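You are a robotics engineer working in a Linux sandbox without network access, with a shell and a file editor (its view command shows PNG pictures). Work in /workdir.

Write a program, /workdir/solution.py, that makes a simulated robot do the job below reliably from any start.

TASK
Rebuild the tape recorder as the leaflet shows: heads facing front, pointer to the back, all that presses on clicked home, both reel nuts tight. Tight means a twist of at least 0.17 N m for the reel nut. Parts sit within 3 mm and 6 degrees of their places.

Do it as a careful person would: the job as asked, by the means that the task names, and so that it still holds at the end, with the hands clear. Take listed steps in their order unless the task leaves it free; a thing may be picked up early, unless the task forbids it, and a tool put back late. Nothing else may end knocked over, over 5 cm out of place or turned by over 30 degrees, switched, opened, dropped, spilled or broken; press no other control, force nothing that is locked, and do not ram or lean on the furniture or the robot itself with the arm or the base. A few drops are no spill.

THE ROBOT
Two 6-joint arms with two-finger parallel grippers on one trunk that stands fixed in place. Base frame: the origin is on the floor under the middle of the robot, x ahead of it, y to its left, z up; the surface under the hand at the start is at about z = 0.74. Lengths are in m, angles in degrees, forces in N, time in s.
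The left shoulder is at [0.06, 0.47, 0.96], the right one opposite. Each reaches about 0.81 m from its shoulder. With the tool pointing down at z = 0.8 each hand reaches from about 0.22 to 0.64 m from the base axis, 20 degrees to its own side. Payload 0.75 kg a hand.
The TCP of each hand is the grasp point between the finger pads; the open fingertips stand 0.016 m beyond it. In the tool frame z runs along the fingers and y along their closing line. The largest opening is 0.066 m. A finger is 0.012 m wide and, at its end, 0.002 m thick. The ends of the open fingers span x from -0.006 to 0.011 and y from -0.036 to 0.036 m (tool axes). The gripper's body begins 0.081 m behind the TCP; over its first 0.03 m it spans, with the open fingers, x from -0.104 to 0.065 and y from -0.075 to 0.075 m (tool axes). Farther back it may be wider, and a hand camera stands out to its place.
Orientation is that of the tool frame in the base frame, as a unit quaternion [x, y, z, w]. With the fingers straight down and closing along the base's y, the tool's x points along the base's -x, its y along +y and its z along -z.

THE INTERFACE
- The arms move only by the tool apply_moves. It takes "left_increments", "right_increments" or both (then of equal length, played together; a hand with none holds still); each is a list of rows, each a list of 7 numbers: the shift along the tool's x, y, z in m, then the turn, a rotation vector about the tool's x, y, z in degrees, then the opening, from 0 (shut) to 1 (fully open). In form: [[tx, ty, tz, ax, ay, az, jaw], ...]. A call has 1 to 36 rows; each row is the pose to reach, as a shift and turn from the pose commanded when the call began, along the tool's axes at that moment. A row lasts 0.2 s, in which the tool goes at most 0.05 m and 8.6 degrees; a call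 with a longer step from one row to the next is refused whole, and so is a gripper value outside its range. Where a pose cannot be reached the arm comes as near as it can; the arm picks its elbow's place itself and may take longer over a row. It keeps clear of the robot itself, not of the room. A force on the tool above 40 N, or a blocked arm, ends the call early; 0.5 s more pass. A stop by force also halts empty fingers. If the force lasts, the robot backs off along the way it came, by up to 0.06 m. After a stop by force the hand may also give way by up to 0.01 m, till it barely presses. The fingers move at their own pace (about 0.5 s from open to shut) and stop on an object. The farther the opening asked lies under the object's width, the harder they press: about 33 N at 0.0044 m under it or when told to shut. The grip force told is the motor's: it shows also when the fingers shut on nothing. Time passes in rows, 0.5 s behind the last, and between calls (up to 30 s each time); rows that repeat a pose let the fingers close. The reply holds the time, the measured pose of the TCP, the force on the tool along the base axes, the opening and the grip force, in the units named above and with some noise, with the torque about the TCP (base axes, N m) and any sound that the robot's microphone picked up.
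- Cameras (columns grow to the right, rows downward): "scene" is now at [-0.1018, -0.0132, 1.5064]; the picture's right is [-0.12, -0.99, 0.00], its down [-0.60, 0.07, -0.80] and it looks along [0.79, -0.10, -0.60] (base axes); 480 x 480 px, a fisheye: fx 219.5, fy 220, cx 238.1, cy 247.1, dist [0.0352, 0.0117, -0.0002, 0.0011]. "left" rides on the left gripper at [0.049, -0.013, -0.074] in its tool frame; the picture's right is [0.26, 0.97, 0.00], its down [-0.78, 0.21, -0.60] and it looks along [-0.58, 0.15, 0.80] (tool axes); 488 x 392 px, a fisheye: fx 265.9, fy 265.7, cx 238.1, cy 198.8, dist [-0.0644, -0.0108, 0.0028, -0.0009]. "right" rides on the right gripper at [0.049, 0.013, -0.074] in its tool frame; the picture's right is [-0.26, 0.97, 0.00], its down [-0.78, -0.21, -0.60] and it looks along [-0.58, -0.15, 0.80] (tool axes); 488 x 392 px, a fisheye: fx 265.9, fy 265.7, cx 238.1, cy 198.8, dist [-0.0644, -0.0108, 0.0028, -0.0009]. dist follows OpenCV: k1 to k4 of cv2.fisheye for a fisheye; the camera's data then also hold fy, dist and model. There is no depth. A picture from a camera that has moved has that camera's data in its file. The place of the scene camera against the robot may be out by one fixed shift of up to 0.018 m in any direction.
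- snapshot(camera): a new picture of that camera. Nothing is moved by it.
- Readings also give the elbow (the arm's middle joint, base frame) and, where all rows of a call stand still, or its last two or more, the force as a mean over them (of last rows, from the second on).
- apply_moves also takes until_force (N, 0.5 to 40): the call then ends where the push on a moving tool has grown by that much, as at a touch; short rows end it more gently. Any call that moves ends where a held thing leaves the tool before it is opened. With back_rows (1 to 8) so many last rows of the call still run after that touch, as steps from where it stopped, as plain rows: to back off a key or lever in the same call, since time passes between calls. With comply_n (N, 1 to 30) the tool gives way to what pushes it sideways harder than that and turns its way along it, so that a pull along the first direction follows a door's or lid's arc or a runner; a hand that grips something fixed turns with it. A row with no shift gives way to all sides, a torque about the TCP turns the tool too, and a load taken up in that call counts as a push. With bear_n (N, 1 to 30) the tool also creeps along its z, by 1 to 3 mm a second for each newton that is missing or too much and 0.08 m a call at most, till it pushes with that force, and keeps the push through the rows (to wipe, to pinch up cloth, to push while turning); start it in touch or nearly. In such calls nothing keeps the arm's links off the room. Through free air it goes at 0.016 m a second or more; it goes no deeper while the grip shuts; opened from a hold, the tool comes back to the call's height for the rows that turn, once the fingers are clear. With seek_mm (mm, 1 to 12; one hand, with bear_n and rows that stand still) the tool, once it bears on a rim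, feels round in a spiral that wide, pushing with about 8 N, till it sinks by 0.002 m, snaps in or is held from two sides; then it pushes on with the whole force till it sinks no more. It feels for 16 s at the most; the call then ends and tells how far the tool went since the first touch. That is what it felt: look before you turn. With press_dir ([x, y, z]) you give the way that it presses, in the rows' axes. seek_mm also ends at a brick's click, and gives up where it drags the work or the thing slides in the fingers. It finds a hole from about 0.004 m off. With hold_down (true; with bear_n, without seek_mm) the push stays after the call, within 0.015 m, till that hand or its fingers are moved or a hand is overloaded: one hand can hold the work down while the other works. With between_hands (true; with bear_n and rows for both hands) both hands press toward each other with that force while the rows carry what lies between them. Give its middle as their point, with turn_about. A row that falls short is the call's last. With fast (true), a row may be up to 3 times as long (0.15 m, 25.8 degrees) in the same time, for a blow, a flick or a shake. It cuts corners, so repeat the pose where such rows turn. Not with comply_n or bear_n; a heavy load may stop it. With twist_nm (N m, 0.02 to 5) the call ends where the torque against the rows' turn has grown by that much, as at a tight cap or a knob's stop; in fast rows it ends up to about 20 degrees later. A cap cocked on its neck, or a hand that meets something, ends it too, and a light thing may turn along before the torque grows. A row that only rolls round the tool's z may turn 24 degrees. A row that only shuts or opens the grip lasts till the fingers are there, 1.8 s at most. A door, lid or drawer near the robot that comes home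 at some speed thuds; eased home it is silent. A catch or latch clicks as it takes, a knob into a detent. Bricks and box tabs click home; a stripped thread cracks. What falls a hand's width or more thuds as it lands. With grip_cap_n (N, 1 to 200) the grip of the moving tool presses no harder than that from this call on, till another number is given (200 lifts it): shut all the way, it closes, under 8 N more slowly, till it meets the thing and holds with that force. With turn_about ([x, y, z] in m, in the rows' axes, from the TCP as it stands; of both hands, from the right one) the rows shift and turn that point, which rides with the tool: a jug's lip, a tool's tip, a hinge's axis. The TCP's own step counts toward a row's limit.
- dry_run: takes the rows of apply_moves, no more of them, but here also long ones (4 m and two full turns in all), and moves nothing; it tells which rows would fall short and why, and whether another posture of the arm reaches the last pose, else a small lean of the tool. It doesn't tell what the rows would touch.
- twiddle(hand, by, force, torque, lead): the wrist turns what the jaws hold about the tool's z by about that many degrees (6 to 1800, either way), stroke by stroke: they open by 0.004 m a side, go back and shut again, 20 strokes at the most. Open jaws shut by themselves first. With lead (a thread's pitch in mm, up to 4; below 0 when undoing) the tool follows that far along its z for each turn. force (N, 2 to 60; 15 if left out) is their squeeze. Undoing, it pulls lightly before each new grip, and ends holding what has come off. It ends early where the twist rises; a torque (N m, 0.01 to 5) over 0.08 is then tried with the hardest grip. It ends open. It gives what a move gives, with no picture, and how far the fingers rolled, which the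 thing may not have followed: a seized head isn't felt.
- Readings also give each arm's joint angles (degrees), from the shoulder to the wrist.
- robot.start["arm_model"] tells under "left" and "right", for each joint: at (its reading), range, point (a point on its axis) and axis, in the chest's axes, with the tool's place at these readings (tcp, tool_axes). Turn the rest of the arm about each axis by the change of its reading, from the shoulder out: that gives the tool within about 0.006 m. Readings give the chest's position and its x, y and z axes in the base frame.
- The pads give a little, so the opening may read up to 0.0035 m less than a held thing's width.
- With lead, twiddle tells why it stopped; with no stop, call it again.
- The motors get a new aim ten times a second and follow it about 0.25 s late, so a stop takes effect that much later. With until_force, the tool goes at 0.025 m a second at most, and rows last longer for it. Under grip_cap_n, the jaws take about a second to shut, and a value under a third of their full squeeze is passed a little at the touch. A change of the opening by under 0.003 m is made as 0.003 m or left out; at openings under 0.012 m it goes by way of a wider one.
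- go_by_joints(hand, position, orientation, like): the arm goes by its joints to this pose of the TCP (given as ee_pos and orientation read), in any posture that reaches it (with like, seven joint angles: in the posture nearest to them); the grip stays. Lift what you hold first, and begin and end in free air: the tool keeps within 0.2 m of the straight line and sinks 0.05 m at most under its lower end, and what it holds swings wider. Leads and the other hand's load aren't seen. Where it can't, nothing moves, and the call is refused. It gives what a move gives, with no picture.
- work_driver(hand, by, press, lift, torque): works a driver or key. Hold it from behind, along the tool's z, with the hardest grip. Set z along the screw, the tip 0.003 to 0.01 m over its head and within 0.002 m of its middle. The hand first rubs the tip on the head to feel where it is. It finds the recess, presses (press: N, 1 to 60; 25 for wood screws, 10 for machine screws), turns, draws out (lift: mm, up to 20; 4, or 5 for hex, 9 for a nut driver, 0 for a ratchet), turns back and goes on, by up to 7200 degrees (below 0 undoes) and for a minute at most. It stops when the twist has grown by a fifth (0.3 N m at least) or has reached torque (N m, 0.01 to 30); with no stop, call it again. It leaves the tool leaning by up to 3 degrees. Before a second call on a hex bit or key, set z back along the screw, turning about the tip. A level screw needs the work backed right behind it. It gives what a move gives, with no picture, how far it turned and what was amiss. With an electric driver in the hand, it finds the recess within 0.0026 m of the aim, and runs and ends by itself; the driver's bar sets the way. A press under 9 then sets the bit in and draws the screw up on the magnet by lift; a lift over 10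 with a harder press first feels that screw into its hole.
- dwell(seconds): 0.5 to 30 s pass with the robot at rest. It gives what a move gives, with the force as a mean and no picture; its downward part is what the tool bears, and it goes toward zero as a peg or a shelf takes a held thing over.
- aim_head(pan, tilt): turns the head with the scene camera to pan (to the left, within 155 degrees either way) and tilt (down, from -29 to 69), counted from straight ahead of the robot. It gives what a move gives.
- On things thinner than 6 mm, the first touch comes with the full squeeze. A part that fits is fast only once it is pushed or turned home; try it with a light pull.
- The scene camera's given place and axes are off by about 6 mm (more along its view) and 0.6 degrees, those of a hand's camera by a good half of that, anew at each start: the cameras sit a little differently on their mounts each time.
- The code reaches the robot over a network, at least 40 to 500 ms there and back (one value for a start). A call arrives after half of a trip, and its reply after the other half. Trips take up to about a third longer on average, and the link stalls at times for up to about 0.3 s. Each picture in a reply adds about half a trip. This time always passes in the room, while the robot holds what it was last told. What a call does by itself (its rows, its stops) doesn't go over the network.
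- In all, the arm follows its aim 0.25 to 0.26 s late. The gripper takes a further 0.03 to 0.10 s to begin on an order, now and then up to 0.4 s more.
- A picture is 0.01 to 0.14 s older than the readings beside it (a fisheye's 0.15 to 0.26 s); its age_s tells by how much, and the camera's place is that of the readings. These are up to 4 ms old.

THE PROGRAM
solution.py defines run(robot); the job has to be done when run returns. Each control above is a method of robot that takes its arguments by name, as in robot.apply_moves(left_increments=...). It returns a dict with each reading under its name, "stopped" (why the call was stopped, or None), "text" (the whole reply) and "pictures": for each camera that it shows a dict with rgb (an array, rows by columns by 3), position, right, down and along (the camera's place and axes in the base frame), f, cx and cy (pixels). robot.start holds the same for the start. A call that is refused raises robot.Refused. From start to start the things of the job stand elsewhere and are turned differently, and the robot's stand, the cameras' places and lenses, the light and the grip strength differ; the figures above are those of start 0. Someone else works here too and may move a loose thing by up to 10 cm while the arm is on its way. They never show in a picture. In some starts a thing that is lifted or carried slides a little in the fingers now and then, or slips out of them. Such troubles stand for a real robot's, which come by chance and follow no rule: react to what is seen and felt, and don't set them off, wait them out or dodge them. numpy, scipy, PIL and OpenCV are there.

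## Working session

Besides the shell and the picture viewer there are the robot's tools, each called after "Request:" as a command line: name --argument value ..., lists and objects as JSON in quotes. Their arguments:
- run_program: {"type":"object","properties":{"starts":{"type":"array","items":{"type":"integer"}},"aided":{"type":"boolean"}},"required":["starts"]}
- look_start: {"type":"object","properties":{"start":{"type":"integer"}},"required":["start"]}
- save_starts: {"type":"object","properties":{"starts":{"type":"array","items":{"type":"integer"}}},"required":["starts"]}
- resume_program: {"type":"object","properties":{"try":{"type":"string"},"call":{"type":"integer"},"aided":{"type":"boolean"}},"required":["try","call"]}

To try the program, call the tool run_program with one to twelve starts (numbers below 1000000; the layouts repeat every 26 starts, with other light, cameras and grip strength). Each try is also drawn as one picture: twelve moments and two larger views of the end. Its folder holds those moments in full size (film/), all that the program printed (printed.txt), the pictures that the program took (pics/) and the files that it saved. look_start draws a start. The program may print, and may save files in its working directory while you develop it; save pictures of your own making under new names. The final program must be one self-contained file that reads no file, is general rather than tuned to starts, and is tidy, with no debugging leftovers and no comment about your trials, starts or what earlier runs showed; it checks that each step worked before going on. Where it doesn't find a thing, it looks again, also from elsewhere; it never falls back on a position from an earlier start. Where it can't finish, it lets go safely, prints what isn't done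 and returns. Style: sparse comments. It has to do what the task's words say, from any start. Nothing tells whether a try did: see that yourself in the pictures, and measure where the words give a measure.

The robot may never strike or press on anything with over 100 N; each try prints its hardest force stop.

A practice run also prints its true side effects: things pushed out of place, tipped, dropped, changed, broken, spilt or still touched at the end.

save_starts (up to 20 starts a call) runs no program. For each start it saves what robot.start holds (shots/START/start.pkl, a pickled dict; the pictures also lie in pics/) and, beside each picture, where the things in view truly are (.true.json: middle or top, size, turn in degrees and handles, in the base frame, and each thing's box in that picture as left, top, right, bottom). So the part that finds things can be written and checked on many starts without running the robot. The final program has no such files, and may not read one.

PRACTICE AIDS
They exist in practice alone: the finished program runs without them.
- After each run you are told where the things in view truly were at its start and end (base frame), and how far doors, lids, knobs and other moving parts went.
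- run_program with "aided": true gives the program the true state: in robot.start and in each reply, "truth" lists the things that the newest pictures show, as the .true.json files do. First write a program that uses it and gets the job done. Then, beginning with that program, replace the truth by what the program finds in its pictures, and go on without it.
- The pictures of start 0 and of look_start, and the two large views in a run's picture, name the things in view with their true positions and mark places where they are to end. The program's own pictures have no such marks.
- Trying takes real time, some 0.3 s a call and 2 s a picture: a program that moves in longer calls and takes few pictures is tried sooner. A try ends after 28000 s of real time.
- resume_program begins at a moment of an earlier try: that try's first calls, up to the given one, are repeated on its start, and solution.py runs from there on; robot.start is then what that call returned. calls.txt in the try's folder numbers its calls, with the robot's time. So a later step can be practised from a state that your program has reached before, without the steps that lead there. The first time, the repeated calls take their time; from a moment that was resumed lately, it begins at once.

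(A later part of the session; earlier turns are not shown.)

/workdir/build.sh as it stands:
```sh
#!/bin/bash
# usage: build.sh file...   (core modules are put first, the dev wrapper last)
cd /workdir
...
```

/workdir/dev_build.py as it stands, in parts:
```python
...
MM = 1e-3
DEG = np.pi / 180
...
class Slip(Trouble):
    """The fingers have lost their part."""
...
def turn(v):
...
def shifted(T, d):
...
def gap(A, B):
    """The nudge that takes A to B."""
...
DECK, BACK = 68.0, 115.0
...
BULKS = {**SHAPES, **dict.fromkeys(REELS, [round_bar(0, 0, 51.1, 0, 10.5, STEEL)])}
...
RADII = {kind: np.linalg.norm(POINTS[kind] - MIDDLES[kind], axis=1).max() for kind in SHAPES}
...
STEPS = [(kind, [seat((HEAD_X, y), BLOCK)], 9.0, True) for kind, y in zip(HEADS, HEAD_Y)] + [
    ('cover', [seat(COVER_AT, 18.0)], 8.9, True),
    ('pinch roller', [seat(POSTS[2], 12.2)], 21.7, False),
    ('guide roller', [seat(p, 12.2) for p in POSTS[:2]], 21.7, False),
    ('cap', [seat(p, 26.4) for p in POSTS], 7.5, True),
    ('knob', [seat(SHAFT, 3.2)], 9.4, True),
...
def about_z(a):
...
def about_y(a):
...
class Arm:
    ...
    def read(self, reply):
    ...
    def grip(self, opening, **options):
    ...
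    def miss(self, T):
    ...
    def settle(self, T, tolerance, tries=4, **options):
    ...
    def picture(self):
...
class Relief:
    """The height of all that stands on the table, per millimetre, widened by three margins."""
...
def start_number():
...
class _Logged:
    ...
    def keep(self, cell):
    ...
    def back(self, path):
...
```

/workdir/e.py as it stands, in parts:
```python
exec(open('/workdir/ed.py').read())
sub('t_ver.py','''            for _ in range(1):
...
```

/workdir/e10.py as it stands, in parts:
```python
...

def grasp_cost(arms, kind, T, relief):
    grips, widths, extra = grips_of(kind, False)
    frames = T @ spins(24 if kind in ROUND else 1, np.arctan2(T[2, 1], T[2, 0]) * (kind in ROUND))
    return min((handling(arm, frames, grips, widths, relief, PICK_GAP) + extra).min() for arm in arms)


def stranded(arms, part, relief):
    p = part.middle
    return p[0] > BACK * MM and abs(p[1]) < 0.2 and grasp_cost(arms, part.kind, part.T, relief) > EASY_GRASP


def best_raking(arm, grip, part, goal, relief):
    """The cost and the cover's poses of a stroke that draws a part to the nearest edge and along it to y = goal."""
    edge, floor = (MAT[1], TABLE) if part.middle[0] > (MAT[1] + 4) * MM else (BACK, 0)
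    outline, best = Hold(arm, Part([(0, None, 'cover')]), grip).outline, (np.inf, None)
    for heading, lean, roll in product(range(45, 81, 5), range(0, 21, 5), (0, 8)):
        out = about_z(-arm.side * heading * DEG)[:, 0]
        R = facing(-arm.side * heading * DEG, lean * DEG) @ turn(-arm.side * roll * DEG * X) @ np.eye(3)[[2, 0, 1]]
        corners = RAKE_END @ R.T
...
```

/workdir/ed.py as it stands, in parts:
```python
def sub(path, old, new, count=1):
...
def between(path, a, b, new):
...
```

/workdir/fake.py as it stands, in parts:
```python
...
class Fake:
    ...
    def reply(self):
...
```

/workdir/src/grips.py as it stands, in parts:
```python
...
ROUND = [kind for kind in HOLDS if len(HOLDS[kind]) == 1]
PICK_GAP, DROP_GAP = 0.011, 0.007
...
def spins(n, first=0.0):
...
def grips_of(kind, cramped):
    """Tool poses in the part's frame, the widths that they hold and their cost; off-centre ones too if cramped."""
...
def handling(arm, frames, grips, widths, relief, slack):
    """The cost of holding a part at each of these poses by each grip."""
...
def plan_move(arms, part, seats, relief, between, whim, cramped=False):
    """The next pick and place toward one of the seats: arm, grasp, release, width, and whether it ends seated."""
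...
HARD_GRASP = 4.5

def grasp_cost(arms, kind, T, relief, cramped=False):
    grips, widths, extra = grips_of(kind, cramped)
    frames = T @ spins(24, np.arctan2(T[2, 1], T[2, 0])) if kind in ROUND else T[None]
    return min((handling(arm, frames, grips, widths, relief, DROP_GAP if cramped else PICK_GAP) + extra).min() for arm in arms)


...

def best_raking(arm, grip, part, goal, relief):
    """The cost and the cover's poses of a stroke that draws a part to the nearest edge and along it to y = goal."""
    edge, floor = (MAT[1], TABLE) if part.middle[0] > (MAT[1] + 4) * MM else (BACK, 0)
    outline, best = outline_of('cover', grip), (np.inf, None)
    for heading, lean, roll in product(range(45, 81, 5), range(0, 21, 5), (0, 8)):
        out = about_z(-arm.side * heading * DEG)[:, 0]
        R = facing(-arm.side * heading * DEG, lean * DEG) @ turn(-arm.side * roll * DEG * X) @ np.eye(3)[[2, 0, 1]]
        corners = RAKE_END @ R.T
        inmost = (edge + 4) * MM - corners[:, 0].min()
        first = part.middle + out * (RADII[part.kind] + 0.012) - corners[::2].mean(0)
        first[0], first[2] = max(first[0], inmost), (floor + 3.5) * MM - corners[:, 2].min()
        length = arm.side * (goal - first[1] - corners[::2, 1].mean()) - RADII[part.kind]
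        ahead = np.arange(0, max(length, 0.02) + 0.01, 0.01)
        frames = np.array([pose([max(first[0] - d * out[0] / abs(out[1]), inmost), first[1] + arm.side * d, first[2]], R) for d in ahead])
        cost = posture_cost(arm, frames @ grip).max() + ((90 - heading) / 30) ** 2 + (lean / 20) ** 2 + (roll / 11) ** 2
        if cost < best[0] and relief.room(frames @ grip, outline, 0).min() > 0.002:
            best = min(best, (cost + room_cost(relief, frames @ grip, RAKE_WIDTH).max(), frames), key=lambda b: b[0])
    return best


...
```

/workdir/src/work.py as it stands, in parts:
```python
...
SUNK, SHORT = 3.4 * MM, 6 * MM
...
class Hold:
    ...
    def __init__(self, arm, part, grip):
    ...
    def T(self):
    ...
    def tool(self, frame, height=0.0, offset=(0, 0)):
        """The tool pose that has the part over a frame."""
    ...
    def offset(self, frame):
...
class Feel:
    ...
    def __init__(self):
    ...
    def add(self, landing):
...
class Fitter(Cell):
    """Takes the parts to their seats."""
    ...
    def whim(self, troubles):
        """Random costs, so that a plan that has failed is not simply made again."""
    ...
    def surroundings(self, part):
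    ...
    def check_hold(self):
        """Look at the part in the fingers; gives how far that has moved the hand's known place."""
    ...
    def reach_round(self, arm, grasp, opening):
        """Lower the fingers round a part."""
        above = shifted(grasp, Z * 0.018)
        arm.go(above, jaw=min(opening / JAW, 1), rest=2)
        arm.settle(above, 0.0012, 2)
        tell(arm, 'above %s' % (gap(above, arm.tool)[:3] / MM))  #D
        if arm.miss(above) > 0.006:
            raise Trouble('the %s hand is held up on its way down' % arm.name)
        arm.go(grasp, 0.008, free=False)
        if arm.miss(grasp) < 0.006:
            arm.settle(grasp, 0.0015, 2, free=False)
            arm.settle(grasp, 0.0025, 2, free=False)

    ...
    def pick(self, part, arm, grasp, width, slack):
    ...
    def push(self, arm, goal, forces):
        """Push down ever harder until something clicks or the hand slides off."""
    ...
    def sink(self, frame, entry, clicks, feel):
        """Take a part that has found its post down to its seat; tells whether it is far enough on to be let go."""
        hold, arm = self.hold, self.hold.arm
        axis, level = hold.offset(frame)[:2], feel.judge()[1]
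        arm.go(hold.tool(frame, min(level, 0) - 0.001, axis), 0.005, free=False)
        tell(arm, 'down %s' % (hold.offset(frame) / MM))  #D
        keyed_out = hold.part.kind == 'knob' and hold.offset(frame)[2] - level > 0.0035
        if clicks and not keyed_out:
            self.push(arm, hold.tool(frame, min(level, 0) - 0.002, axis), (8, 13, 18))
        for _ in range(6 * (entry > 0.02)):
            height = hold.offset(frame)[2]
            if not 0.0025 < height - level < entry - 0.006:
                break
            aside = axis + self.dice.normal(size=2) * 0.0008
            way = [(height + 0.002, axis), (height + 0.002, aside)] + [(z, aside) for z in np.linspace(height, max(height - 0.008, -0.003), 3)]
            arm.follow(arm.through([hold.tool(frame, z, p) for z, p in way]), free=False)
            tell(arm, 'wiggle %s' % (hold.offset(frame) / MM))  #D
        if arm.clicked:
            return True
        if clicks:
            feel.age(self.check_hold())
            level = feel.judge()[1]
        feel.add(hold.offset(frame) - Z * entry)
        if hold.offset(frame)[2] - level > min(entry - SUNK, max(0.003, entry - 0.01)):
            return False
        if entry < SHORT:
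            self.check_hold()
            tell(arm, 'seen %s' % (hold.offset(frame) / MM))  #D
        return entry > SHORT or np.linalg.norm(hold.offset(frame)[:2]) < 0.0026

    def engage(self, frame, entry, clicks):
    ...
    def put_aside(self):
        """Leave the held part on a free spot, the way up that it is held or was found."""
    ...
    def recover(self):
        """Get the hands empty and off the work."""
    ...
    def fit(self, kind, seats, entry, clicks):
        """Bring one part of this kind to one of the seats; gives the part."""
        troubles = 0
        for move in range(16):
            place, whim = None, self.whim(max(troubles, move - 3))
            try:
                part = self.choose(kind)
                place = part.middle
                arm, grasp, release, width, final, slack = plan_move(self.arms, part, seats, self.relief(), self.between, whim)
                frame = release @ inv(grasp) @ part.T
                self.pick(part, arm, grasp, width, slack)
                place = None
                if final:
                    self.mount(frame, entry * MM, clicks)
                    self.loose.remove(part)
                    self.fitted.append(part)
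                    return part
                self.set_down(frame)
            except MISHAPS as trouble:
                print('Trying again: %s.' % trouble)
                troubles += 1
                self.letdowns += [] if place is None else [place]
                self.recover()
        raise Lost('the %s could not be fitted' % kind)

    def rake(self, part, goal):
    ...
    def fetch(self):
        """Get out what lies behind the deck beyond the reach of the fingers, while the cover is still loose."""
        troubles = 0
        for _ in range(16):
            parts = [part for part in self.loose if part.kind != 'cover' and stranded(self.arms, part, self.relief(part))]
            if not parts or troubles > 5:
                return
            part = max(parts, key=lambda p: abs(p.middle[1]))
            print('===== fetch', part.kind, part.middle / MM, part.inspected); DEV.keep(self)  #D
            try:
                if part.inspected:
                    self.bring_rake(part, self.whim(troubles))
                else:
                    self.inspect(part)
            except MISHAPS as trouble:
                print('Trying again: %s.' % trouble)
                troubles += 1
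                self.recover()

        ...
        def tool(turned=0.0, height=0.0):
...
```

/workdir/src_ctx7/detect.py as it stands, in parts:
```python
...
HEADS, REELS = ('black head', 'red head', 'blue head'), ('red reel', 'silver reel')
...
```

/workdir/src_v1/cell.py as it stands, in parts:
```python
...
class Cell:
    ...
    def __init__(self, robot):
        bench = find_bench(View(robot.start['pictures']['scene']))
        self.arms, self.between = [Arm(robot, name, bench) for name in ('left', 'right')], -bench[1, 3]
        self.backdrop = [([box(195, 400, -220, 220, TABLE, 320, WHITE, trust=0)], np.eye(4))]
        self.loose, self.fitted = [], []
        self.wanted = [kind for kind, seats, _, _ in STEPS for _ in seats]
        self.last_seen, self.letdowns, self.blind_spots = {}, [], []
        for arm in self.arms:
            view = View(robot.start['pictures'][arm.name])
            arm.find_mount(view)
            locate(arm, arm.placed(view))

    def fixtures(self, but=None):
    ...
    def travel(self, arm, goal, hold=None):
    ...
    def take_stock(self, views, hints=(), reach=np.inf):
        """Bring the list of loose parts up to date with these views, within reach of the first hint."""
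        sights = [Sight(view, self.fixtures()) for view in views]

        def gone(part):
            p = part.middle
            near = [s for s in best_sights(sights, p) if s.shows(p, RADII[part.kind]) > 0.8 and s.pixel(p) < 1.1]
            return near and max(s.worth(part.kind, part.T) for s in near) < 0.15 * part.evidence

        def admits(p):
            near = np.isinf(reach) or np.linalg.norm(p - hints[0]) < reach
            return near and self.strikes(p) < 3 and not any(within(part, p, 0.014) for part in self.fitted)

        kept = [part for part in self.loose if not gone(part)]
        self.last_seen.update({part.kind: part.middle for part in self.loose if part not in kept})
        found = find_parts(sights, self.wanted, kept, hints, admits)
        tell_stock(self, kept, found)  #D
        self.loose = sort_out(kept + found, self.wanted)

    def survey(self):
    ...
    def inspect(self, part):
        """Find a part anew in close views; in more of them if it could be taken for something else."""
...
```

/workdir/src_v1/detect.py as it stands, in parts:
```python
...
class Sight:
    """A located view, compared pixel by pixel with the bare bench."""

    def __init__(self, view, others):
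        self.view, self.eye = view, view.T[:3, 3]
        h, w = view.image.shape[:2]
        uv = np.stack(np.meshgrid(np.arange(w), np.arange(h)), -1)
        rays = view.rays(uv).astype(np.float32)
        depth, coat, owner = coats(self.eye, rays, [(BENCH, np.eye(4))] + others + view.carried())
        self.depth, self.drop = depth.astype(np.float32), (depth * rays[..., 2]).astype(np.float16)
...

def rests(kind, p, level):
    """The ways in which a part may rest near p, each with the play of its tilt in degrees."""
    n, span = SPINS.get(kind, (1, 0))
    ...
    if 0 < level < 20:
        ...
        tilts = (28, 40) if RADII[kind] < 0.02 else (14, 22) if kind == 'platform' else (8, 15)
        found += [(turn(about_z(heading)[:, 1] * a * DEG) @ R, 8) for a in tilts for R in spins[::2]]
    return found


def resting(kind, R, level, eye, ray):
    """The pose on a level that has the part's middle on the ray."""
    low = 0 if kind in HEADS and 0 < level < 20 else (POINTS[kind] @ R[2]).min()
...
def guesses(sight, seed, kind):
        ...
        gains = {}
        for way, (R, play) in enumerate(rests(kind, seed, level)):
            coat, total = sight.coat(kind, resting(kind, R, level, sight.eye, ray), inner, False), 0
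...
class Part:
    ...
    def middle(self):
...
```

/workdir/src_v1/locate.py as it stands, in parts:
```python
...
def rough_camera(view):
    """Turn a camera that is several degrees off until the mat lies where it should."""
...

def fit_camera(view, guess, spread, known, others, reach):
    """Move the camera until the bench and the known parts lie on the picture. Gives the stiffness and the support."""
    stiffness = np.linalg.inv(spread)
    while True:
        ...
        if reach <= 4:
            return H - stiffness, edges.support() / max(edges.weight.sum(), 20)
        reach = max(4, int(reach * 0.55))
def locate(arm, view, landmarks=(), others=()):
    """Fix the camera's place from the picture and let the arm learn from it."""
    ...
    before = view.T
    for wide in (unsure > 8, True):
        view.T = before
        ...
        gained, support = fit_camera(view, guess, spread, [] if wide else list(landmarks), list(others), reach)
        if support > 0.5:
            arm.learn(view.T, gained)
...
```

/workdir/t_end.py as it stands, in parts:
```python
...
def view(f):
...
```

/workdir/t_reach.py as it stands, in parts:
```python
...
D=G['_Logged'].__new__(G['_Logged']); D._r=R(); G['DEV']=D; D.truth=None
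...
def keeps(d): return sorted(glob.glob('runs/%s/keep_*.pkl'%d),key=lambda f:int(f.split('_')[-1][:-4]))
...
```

```bash
cd /workdir && sed -n 1,120p src/models.py; sed -n 448,460p src/detect.py; grep -n "class Trouble" -B2 -A16 src/geom.py src/arm.py; cat exp/flip.py; cat rsv.sh
```

```text
# ---------------------------------------------------------------- the bench, in mm

# The bench frame has its origin on the mat under the middle of the deck, x away from the robot.
DECK, BACK = 68.0, 115.0
TABLE = -11.6
MAT = (-197.7, 138.0, -388.5, 388.5)
BLOCK, RACK = 9.7, 9.6
HEAD_X, HEAD_Y = -49.0, (38.0, 8.0, -22.0)
COVER_AT = (-52.0, 8.0)
POSTS = ((-30.0, 116.0), (-30.0, -116.0), (-68.0, -80.0))
SHAFT = (-86.1, 112.0)
STANDS = ((65.5, 318.0), (65.5, -318.0))
SLOTS = ((-53.0, 252.5), (-53.0, 290.5), (-53.0, 328.5))
SPINDLES = ((52.2, 68.0), (52.2, -68.0))


def recorder():
    d = DECK
    s = [box(-110, 110, -140, 140, d - 1, d, CREAM), box(-115, 115, -145, 145, 3, d - 1, DARK, trust=0),
         box(-63.9, -39.5, -35.2, 51.1, d, d + BLOCK, GREY),
         box(-106, -80.3, -16.5, 32.5, d, d + 4.5, DARK), box(-103.3, -83, -14.1, 30.1, d + 4.5, d + 4.8, WHITE),
         round_bar(-49.4, -80, 5.8, d, d + 5.8, DARK), round_bar(-49.4, -80, 2.6, d, d + 27.7, STEEL),
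         Solid(ring(*SHAFT, 7.1, d, 6), ring(*SHAFT, 7.1, d + 2.9, 6), BRASS), round_bar(*SHAFT, 2.9, d, d + 12.6, BRASS)]
    for y, paint in zip(HEAD_Y, (DARK, RED, BLUE)):
        s += [round_bar(HEAD_X, y + k, 1.6, d + BLOCK, d + BLOCK + 0.03, BLACK) for k in (-4.5, 4.5)]
        s.append(box(-69.9, -66.1, y - 8, y + 8, d, d + 0.03, paint))
    steps = [(p, 3.8, 23, 2.9, 35.2) for p in SPINDLES] + [(p, 5.8, 12.2, 2.9, 33.9) for p in POSTS]
    steps += [((COVER_AT[0], COVER_AT[1] + k), 4.7, 18.7, 2.4, 26.9) for k in (-52.1, 52.1)]
    for p, r0, z0, r1, z1 in steps:
        s += [round_bar(*p, r0, d, d + z0, STEEL), round_bar(*p, r1, d + z0, d + z1, STEEL)]
    return s + [round_bar(*p, 9.9, d, d + 0.8, DARK) for p in SPINDLES]


BENCH = recorder() + [
    box(*MAT, TABLE, 0, WOOD, top=TEAL), box(-233, 460, -598, 598, -40, TABLE, WOOD, top=STONE, trust=0),
    box(-195.2, -178.9, -42.3, 42.3, 0, 0.05, WHITE), box(-66.3, -42.1, 238.5, 343, 0, RACK, WHITE, trust=0.3)]
BENCH += [round_bar(*p, 15, 0, 9, WHITE, trust=0) for p in STANDS]

SHEET = np.array([(0, -208, 0), (0, 208, 0), (140, 208, 272), (140, -208, 272)]) * MM
LEAFLET = [box(14 * i - 3, 150, -213, 213, 0, 27.6 * i + 22, WHITE) for i in range(11)]


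def finger(s):
    """The finger on the tool's side s, with the gripper shut."""
    def section(z, x0, x1, y0, y1):
        return [(x0, s * y0, z), (x1, s * y0, z), (x1, s * y1, z), (x0, s * y1, z)]
    tip, waist = section(16, -0.65, 9.24, -0.11, 1.67), section(-37.9, -20.31, 19.7, 5.4, 25.72)
    lobe = [ring(17.96, -49.5, 9.88, s * y, 20)[:, [0, 2, 1]] for y in (7.3, 26.58)]
    return [Solid(tip, waist, BLACK), Solid(waist, section(-55.9, -26.88, 21, 7.24, 27.7), BLACK),
            Solid(*lobe, BLACK, trust=0.5),
            Solid(section(-55.9, -26, 25, 8, 27), section(-85, -26, 25, 9, 27), BLACK, trust=0)]


FINGERS = (finger(1), finger(-1))
JAW = 0.066


def fingers(opening):
    return [(FINGERS[0], pose([0, opening / 2, 0])), (FINGERS[1], pose([0, -opening / 2, 0]))]


# ---------------------------------------------------------------- the parts, in mm, standing as they do when fitted

def spot(r, z, paint):
    return round_bar(0, 0, r, z - 0.03, z + 0.03, paint)


def head(paint):
    bulge = prism([(-8.6 - 3.5 * (1 - t * t), 7.5 * t) for t in np.linspace(-1, 1, 7)], 0.7, 16.5, STEEL)
    pins = [round_bar(0, y, 1.2, -9, 0, BRASS, n=8, trust=0.5) for y in (-4.5, 4.5)]
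    return [box(-8.6, 6.1, -7.7, 7.7, 0, 17.6, paint), bulge] + pins


def cover(trust):
    return [box(x0, x1, -y, y, z0, z1, paint, trust=trust) for x0, x1, y, z0, z1, paint in (
        (-18.7, 18.7, 62, 13, 15, DARK), (-18.7, -16.7, 62, 0, 13, DARK), (16.7, 18.7, 62, 0, 13, DARK), (-3.1, 3.1, 56, 15, 15.3, WHITE))]


def reel(paint):
    def sector(r0, r1, a0, a1, z):
        return prism([(r * np.cos(a), r * np.sin(a)) for r, a in ((r0, a0), (r1, a0), (r1, a1), (r0, a1))], z, z + 0.6, paint)
    s = [round_bar(0, 0, 21.9, 0, 10.5, paint, n=32), spot(5.3, 10.5, BLACK)]
    for z in (0, 9.9):
        s += [sector(44.3, 51.1, a * DEG, (a + 12) * DEG, z) for a in range(0, 360, 12)]
        s += [sector(20, 47, (a - 17.6) * DEG, (a + 17.6) * DEG, z) for a in (0, 120, 240)]
    return s


SHAPES = {
    'black head': head(DARK), 'red head': head(RED), 'blue head': head(BLUE),
    'cover': cover(1.0),
    'pinch roller': [round_bar(0, 0, 13, 0, 13.7, DARK), round_bar(0, 0, 6.5, -0.03, 13.73, BRASS),
                     round_bar(0, 0, 3.7, -0.06, 13.76, BLACK)],
    'guide roller': [round_bar(0, 0, 9.75, z, z + 1.6, STEEL) for z in (0, 12.2)]
    + [round_bar(0, 0, 7.8, 1.6, 12.2, STEEL), round_bar(0, 0, 3.6, -0.03, 13.83, BLACK)],
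    'cap': [round_bar(0, 0, 7.35, 0, 9.9, CREAM), spot(3.2, 0, GREY)],
    'knob': [round_bar(0, 0, 14.1, 0, 0.7, DARK), round_bar(0, 0, 14.1, 0.7, 2.9, DARK, r1=10.9, trust=0),
             round_bar(0, 0, 10.9, 2.9, 16, DARK), round_bar(0, 0, 10.9, 16, 17.3, DARK, r1=9.6), spot(3.3, 0, BLACK),
             box(1, 11.2, -0.95, 0.95, 17, 17.5, WHITE), box(10.6, 11.2, -0.8, 0.8, 3.5, 16, WHITE)],
    'platform': [round_bar(0, 0, 26.1, 0, 10, STEEL), round_bar(0, 0, 25.7, 10, 12.3, DARK),
                 spot(4.25, 12.3, BLACK)],
    'red reel': reel(RED) + [round_bar(0, 0, 28, 0.6, 9.9, TAPE, n=32)], 'silver reel': reel(STEEL),
    'nut': [round_bar(0, 0, 11.95, 4.2, 13.9, DARK), round_bar(0, 0, 7.5, 0, 4.2, DARK, trust=0.3),
            spot(3.2, 13.9, BLACK)]}
HEADS, REELS = ('black head', 'red head', 'blue head'), ('red reel', 'silver reel')
BULKS = {**SHAPES, **dict.fromkeys(REELS, [round_bar(0, 0, 51.1, 0, 10.5, STEEL)])}
LANDMARKS = {'cover': cover(0.25), **{kind: BULKS[kind] for kind in ('platform', *REELS)}}
POINTS = {kind: np.vstack([s.points for s in solids]) for kind, solids in SHAPES.items()}
MIDDLES = {kind: solids[0].middle * [1, 1, 0] + Z * POINTS[kind][:, 2].max() / 2 for kind, solids in SHAPES.items()}
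MIDDLES['red reel'] = MIDDLES['silver reel']
RADII = {kind: np.linalg.norm(POINTS[kind] - MIDDLES[kind], axis=1).max() for kind in SHAPES}


def seat(p, z):
    return pose(np.array([*p, DECK + z]) * MM)


# The leaflet's order: the kind, its seats, how far above its seat it meets its post (mm), and whether it clicks home.
                       for kind in wanted] for part in parts]).reshape(len(parts), len(wanted))
    chosen = []
    for i, j in zip(*optimize.linear_sum_assignment(-np.maximum(worth, 0))):
        if worth[i, j] > 5:
            parts[i].evidence, parts[i].T, parts[i].kind = next(o for o in parts[i].options if o[2] == wanted[j])
            chosen.append(parts[i])
    return chosen


def find_leaflet(views):
    """The pose of the leaflet, by its bright border against what lies behind."""
    t = np.linspace(0.03, 0.97, 32)[:, None]
    rim = np.vstack([a + (b - a) * t for a, b in zip(SHEET, np.roll(SHEET, -1, 0))])
src/geom.py-13-
src/geom.py-14-
src/geom.py:15:class Trouble(Exception):
src/geom.py-16-    """A step did not work as planned."""
src/geom.py-17-
src/geom.py-18-
src/geom.py-19-class Slip(Trouble):
src/geom.py-20-    """The fingers have lost their part."""
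src/geom.py-21-
src/geom.py-22-
src/geom.py-23-class Lost(Exception):
src/geom.py-24-    """The job cannot go on."""
src/geom.py-25-
src/geom.py-26-
src/geom.py-27-# A fit to a picture that shows too little can fail outright; that, too, is worth another try.
src/geom.py-28-MISHAPS = (Trouble, ValueError, IndexError, cv2.error)
src/geom.py-29-
src/geom.py-30-
src/geom.py-31-# ---------------------------------------------------------------- poses


T_LIMIT = 900


def run(robot):
    global CELL
    CELL = cell = Fitter(robot)
    cell.survey()
    cell.loose.remove(max((p for p in cell.loose if p.kind == 'platform'), key=lambda p: p.middle[0]))
    cell.wanted.remove('platform')
    for move in range(8):
        try:
            part = cell.choose('platform')
            if part.T[2, 2] < -0.9: break
            spots = free_spots('platform', cell.relief(part), cell.between)
            seats = [resting('platform', about_y(np.pi), 0, p, Z) for p in spots]
            arm, grasp, release, width, final, slack = plan_move(cell.arms, part, seats, cell.relief(), cell.between, cell.whim(0))
            frame = release @ inv(grasp) @ part.T
            cell.pick(part, arm, grasp, width, slack)
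            cell.set_down(frame)
        except Trouble as e:
            print('Trying again', e); cell.recover()
    print('===== FLIPPED'); DEV.keep(cell)
    cell.fit(*[s for s in STEPS if s[0] == 'platform'][0])
    cell.clear_off()
    print('END', 't', cell.arms[0].reply['t'])
export OMP_NUM_THREADS=1 OPENBLAS_NUM_THREADS=1; rm -f v/a[0-9]*.png
(python -u t_sv.py $1 > /tmp/o1 2>&1 &  python -u t_sv.py $2 > /tmp/o2 2>&1; wait); cat /tmp/o1 /tmp/o2
python -c "
from util import *
L=[cv2.imread(f) for f in glob.glob('v/a[0-9]*.png')]
if L: cv2.imwrite('v/a.png',np.vstack(L))"
```

```bash
cd /workdir && cp -r src src_ctx15a && python - <<'E'
exec(open('/workdir/ed.py').read())
between('src/grips.py','def grasp_cost(','def best_raking(','''def grasp_cost(arms, kind, T, relief):
    grips, widths, extra = grips_of(kind, False)
    frames = T @ spins(24, np.arctan2(T[2, 1], T[2, 0])) if kind in ROUND else T[None]
    return min((handling(arm, frames, grips, widths, relief, PICK_GAP) + extra).min() for arm in arms)


def stranded(arms, part, others):
    """Whether a part lies so far behind the deck that the fingers will hardly get at it, or not after a slight push."""
    p = part.middle
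    if p[0] < BACK * MM or abs(p[1]) > 0.26:
        return False
    steps = STEPS[:[step[0] for step in STEPS].index(part.kind) + 1]
    relief = Relief(others + [(BULKS[kind], seat) for kind, seats, _, _ in steps for seat in seats])
    pushed = shifted(part.T, [0.003, -0.005 * np.sign(p[1]), 0])
    return any(grasp_cost(arms, part.kind, T, relief) > HARD_GRASP for T in (part.T, pushed))


''')
sub('src/work.py','stranded(self.arms, part, self.relief(part))','stranded(self.arms, part, self.surroundings(part))')
sub('src/work.py','''        if arm.miss(above) > 0.006:
''','''        if gap(above, arm.tool)[2] > 0.008:
''')
sub('src/work.py','''        return entry > SHORT or np.linalg.norm(hold.offset(frame)[:2]) < 0.0026
''','''        return np.linalg.norm(hold.offset(frame)[:2]) < (0.0026 if entry < SHORT else 0.007)
''')
sub('src/locate.py','''def fit_camera(view, guess, spread, known, others, reach):
    """Move the camera until the bench and the known parts lie on the picture. Gives the stiffness and the support."""
''','''def fit_camera(view, guess, spread, known, others, reach, least=20):
    """Move the camera until the bench and the known parts lie on the picture. Gives the stiffness and the support."""
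''')
sub('src/locate.py','max(edges.weight.sum(), 20)','max(edges.weight.sum(), least)')
between('src/locate.py','''    for wide in (unsure > 8, True):''','''        if support > 0.5:''','''    near = (True, 24, 20) if unsure > 8 else (False, int(np.clip(3 * unsure, 7, 24)), 20)
    # A far search without the mat's help goes astray unless the picture shows many edges.
    for rough, reach, least in (near, (False, 24, 400), (True, 24, 20)):
        view.T = before
        if rough:
            rough_camera(view)
        gained, support = fit_camera(view, guess, spread, [] if rough else list(landmarks), list(others), reach, least)
''')
sub('src/detect.py','''    def __init__(self, view, others):
        self.view, self.eye = view, view.T[:3, 3]
''','''    def __init__(self, view, others, upset=()):
        self.view, self.eye, self.upset = view, view.T[:3, 3], upset
''')
sub('src/detect.py','''def rests(kind, p, level):
    """The ways in which a part may rest near p, each with the play of its tilt in degrees."""''','''def rests(kind, p, level, upset):
    """The ways in which a part may rest near p, each with the play of its tilt in degrees; more if it may have fallen."""''')
sub('src/detect.py','''for a in tilts for R in spins[::2]]
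    return found
''','''for a in tilts for R in spins[::2]]
    if upset and RADII[kind] > 0.025:
        faces = spins[::2] + [about_y(np.pi)] * (kind == 'platform')
        found += [(turn(about_z(h * DEG)[:, 1] * a * DEG) @ R, 8) for h in range(0, 360, 45) for a in (25, 45, 65) for R in faces]
    return found
''')
sub('src/detect.py','rests(kind, seed, level))','rests(kind, seed, level, kind in sight.upset))')
sub('src/cell.py','Sight(view, self.fixtures())','Sight(view, self.fixtures(), self.upset)')
sub('src/cell.py','self.last_seen, self.letdowns, self.blind_spots = {}, [], []','self.last_seen, self.letdowns, self.blind_spots, self.upset = {}, [], [], set()')
sub('src/work.py','''                self.letdowns += [] if place is None else [place]
''','''                self.letdowns += [] if place is None else [place]
                self.upset.add(kind)
''')
sub('src/work.py','''                troubles += 1
                self.recover()

    def nut_height''','''                troubles += 1
                self.upset.add('cover')
                self.recover()

    def nut_height''')
E
cat > exp/drop.py <<'E'


T_LIMIT = 720
# kind, near the seat?, offset from the seat (mm) or place on the bench
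DROPS = {364: ('platform', True, (10, 0)), 365: ('platform', True, (-5, 16)), 368: ('platform', False, (-20, 157)),
         370: ('red reel', True, (5, 0)), 371: ('silver reel', True, (-8, 12)), 376: ('red reel', True, (-15, -35)),
         378: ('silver reel', False, (0, -160)), 381: ('red reel', False, (20, 137))}


def run(robot):
    global CELL
    CELL = cell = Fitter(robot)
    cell.survey()
    step = {s[0]: s for s in STEPS}
    if start_number() not in DROPS:
        kinds = [p.kind for p in cell.loose if p.kind != 'cover' and stranded(cell.arms, p, cell.surroundings(p))]
        print('STRANDED', kinds)
        cell.fetch()
        print('AFTER', [(p.kind, p.middle / MM) for p in cell.loose if p.kind in kinds + ['cover']])
        for kind in kinds:
            cell.inspect(max((p for p in cell.loose if p.kind == kind), key=lambda p: p.middle[0]))
            part = max((p for p in cell.loose if p.kind == kind), key=lambda p: p.middle[0])
            arm, grasp, release, width, final, slack = plan_move(cell.arms, part, step[kind][1], cell.relief(), cell.between, cell.whim(0))
            cell.pick(part, arm, grasp, width, slack)
            cell.put_aside()
            print('PICKED', kind)
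        return print('END', 't', cell.arms[0].reply['t'])
    kind, near, xy = DROPS[start_number()]
    if kind in REELS and near:
        _, seats, entry, clicks = step['platform']
        cell.fit('platform', [seats[REELS.index(kind)]], entry, clicks)
        cell.wanted.remove('platform')
    if kind == 'platform':
        cell.loose.remove(max((p for p in cell.loose if p.kind == 'platform'), key=lambda p: p.middle[0]))
        cell.wanted.remove('platform')

    def lose(hold, tool):
        cell.travel(hold.arm, tool, hold)
        cell.check_hold()
        hold.arm.settle(tool, 0.0015, 3)
        hold.arm.grip(hold.arm.opening + 0.012)
        print('===== DROPPED'); DEV.keep(cell)
        raise Slip('test')

    def engage(frame, entry, clicks):
        del cell.engage
        lose(cell.hold, cell.hold.tool(frame, entry + 0.012, np.array(xy) * MM))

    def mount(frame, entry, clicks):
        del cell.mount
        lose(cell.hold, cell.hold.tool(frame, entry + 0.02, np.array(xy) * MM - frame[:2, 3]))

    if near: cell.engage = engage
    else: cell.mount = mount
    cell.fit(*step[kind])
    print('END', 't', cell.arms[0].reply['t'])
E
./build.sh exp/drop.py; sed -n '/^def locate/,$p' src/locate.py; python - <<'E'
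for s in (364,365,368,370,371,376,378,381,366,373,375,384): print(s,s%26,end=' | ')
E
cat > t_29.py <<'E'
from t_reach import *
for d in ('021_start358','021_start332','021_start314','021_start321','021_start325','021_start334','021_start337','021_start328'):
    cell=D.back(keeps(d)[0])
    print(d,[(p.kind,(p.middle/MM).round()) for p in cell.loose if p.kind!='cover' and stranded(cell.arms,p,cell.surroundings(p))])
E
timeout 300 python t_29.py
```

```text
def locate(arm, view, landmarks=(), others=()):
    """Fix the camera's place from the picture and let the arm learn from it."""
    guess, _, spread = arm.expected()
    unsure = np.sqrt(np.trace(spread[3:, 3:])) * view.f[0]
    before = view.T
    near = (True, 24, 20) if unsure > 8 else (False, int(np.clip(3 * unsure, 7, 24)), 20)
    # A far search without the mat's help goes astray unless the picture shows many edges.
    for rough, reach, least in (near, (False, 24, 400), (True, 24, 20)):
        view.T = before
        if rough:
            rough_camera(view)
        gained, support = fit_camera(view, guess, spread, [] if rough else list(landmarks), list(others), reach, least)
        if support > 0.5:
            arm.learn(view.T, gained)
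            return support
    view.T = before
    return 0.0
364 0 | 365 1 | 368 4 | 370 6 | 371 7 | 376 12 | 378 14 | 381 17 | 366 2 | 373 9 | 375 11 | 384 20 | 021_start358 [('platform', array([168., -86.,  -5.]))]
021_start332 [('platform', array([168., -85.,  -5.]))]
021_start314 [('platform', array([ 179., -173.,   -5.]))]
021_start321 []
021_start325 [('pinch roller', array([ 168., -204.,   -5.]))]
021_start334 []
021_start337 []
021_start328 []
```

```bash
cd /workdir && ls && cat exp/drop.py && cat build.sh && cmp solution.py final_v1.py && wc -l dev_build.py final_v1.py
```

```text
a1.py
a2.py
ba.py
bodyrows.pkl
build.sh
cal_d.py
cal_d2.py
cal_d3.py
cal_f.py
cal_p.py
cal_p2.py
cal_p3.py
cam0.py
cases
deck.pkl
deck2.pkl
deck3.pkl
dev_build.py
ds.pkl
ds.py
e.py
e10.py
e11.py
e12.py
e13.py
ed.py
exp
failed.pkl
fake.py
fake2.py
feat.pkl
final.sh
final_v1.py
finger.pkl
found.pkl
hard13.txt
kb.py
kin0.py
knobs.pkl
layouts.pkl
leaf.pkl
lib.py
locs.pkl
mkcases.py
mkloc.py
mont.py
o1.txt
o2.txt
parts.pkl
pics
rid.sh
rsv.sh
runs
servo_data.py
shots
solution.py
src
src_ctx10
src_ctx11
src_ctx12
src_ctx13a
src_ctx15a
src_ctx5
src_ctx6
src_ctx7
src_ctx8
src_ctx9
src_v1
st1.pkl
st2.pkl
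start0
t1.py
t_20.py
t_21.py
t_22.py
t_23.py
t_24.py
t_25.py
t_26.py
t_27.py
t_28.py
t_29.py
t_body.py
t_bs.py
t_cam.py
t_cap.py
t_case.py
t_cover.py
t_end.py
t_far.py
t_feat.py
t_feat2.py
t_heard.py
t_id.py
t_kn.py
t_knob.py
t_knob2.py
t_knob3.py
t_knob4.py
t_knob5.py
t_knob6.py
t_kp.py
t_kp2.py
t_lay.py
t_leaf.py
t_loc.py
t_loc2.py
t_loc3.py
t_loc4.py
t_loc5.py
t_log.py
t_near.py
t_p.py
t_p2.py
t_paint.py
t_plan.py
t_q.py
t_r2.py
t_rake0.py
t_rake1.py
t_reach.py
t_relax.py
t_seq.py
t_show.py
t_slip.py
t_st.py
t_st2.py
t_sv.py
t_tilt.py
t_tr.py
t_tr2.py
t_v.py
t_ver.py
util.py
v


T_LIMIT = 720
# kind, near the seat?, offset from the seat (mm) or place on the bench
DROPS = {364: ('platform', True, (10, 0)), 365: ('platform', True, (-5, 16)), 368: ('platform', False, (-20, 157)),
         370: ('red reel', True, (5, 0)), 371: ('silver reel', True, (-8, 12)), 376: ('red reel', True, (-15, -35)),
         378: ('silver reel', False, (0, -160)), 381: ('red reel', False, (20, 137))}


def run(robot):
    global CELL
    CELL = cell = Fitter(robot)
    cell.survey()
    step = {s[0]: s for s in STEPS}
    if start_number() not in DROPS:
        kinds = [p.kind for p in cell.loose if p.kind != 'cover' and stranded(cell.arms, p, cell.surroundings(p))]
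        print('STRANDED', kinds)
        cell.fetch()
        print('AFTER', [(p.kind, p.middle / MM) for p in cell.loose if p.kind in kinds + ['cover']])
        for kind in kinds:
            cell.inspect(max((p for p in cell.loose if p.kind == kind), key=lambda p: p.middle[0]))
            part = max((p for p in cell.loose if p.kind == kind), key=lambda p: p.middle[0])
            arm, grasp, release, width, final, slack = plan_move(cell.arms, part, step[kind][1], cell.relief(), cell.between, cell.whim(0))
            cell.pick(part, arm, grasp, width, slack)
            cell.put_aside()
            print('PICKED', kind)
        return print('END', 't', cell.arms[0].reply['t'])
    kind, near, xy = DROPS[start_number()]
    if kind in REELS and near:
        _, seats, entry, clicks = step['platform']
        cell.fit('platform', [seats[REELS.index(kind)]], entry, clicks)
        cell.wanted.remove('platform')
    if kind == 'platform':
        cell.loose.remove(max((p for p in cell.loose if p.kind == 'platform'), key=lambda p: p.middle[0]))
        cell.wanted.remove('platform')

    def lose(hold, tool):
        cell.travel(hold.arm, tool, hold)
        cell.check_hold()
        hold.arm.settle(tool, 0.0015, 3)
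        hold.arm.grip(hold.arm.opening + 0.012)
        print('===== DROPPED'); DEV.keep(cell)
        raise Slip('test')

    def engage(frame, entry, clicks):
        del cell.engage
        lose(cell.hold, cell.hold.tool(frame, entry + 0.012, np.array(xy) * MM))

    def mount(frame, entry, clicks):
        del cell.mount
        lose(cell.hold, cell.hold.tool(frame, entry + 0.02, np.array(xy) * MM - frame[:2, 3]))

    if near: cell.engage = engage
    else: cell.mount = mount
    cell.fit(*step[kind])
    print('END', 't', cell.arms[0].reply['t'])
#!/bin/bash
# usage: build.sh file...   (core modules are put first, the dev wrapper last)
cd /workdir
cat src/geom.py src/solids.py src/models.py src/arm.py src/locate.py src/plan.py src/detect.py src/grips.py src/cell.py src/work.py src/devtools.py src/devwork.py "$@" src/dev.py > dev_build.py
python -c "import ast;ast.parse(open('/workdir/dev_build.py').read())"
  2527 dev_build.py
  2307 final_v1.py
  4834 total
```

```bash
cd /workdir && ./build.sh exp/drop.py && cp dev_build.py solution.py
```

```text
(no output)
```

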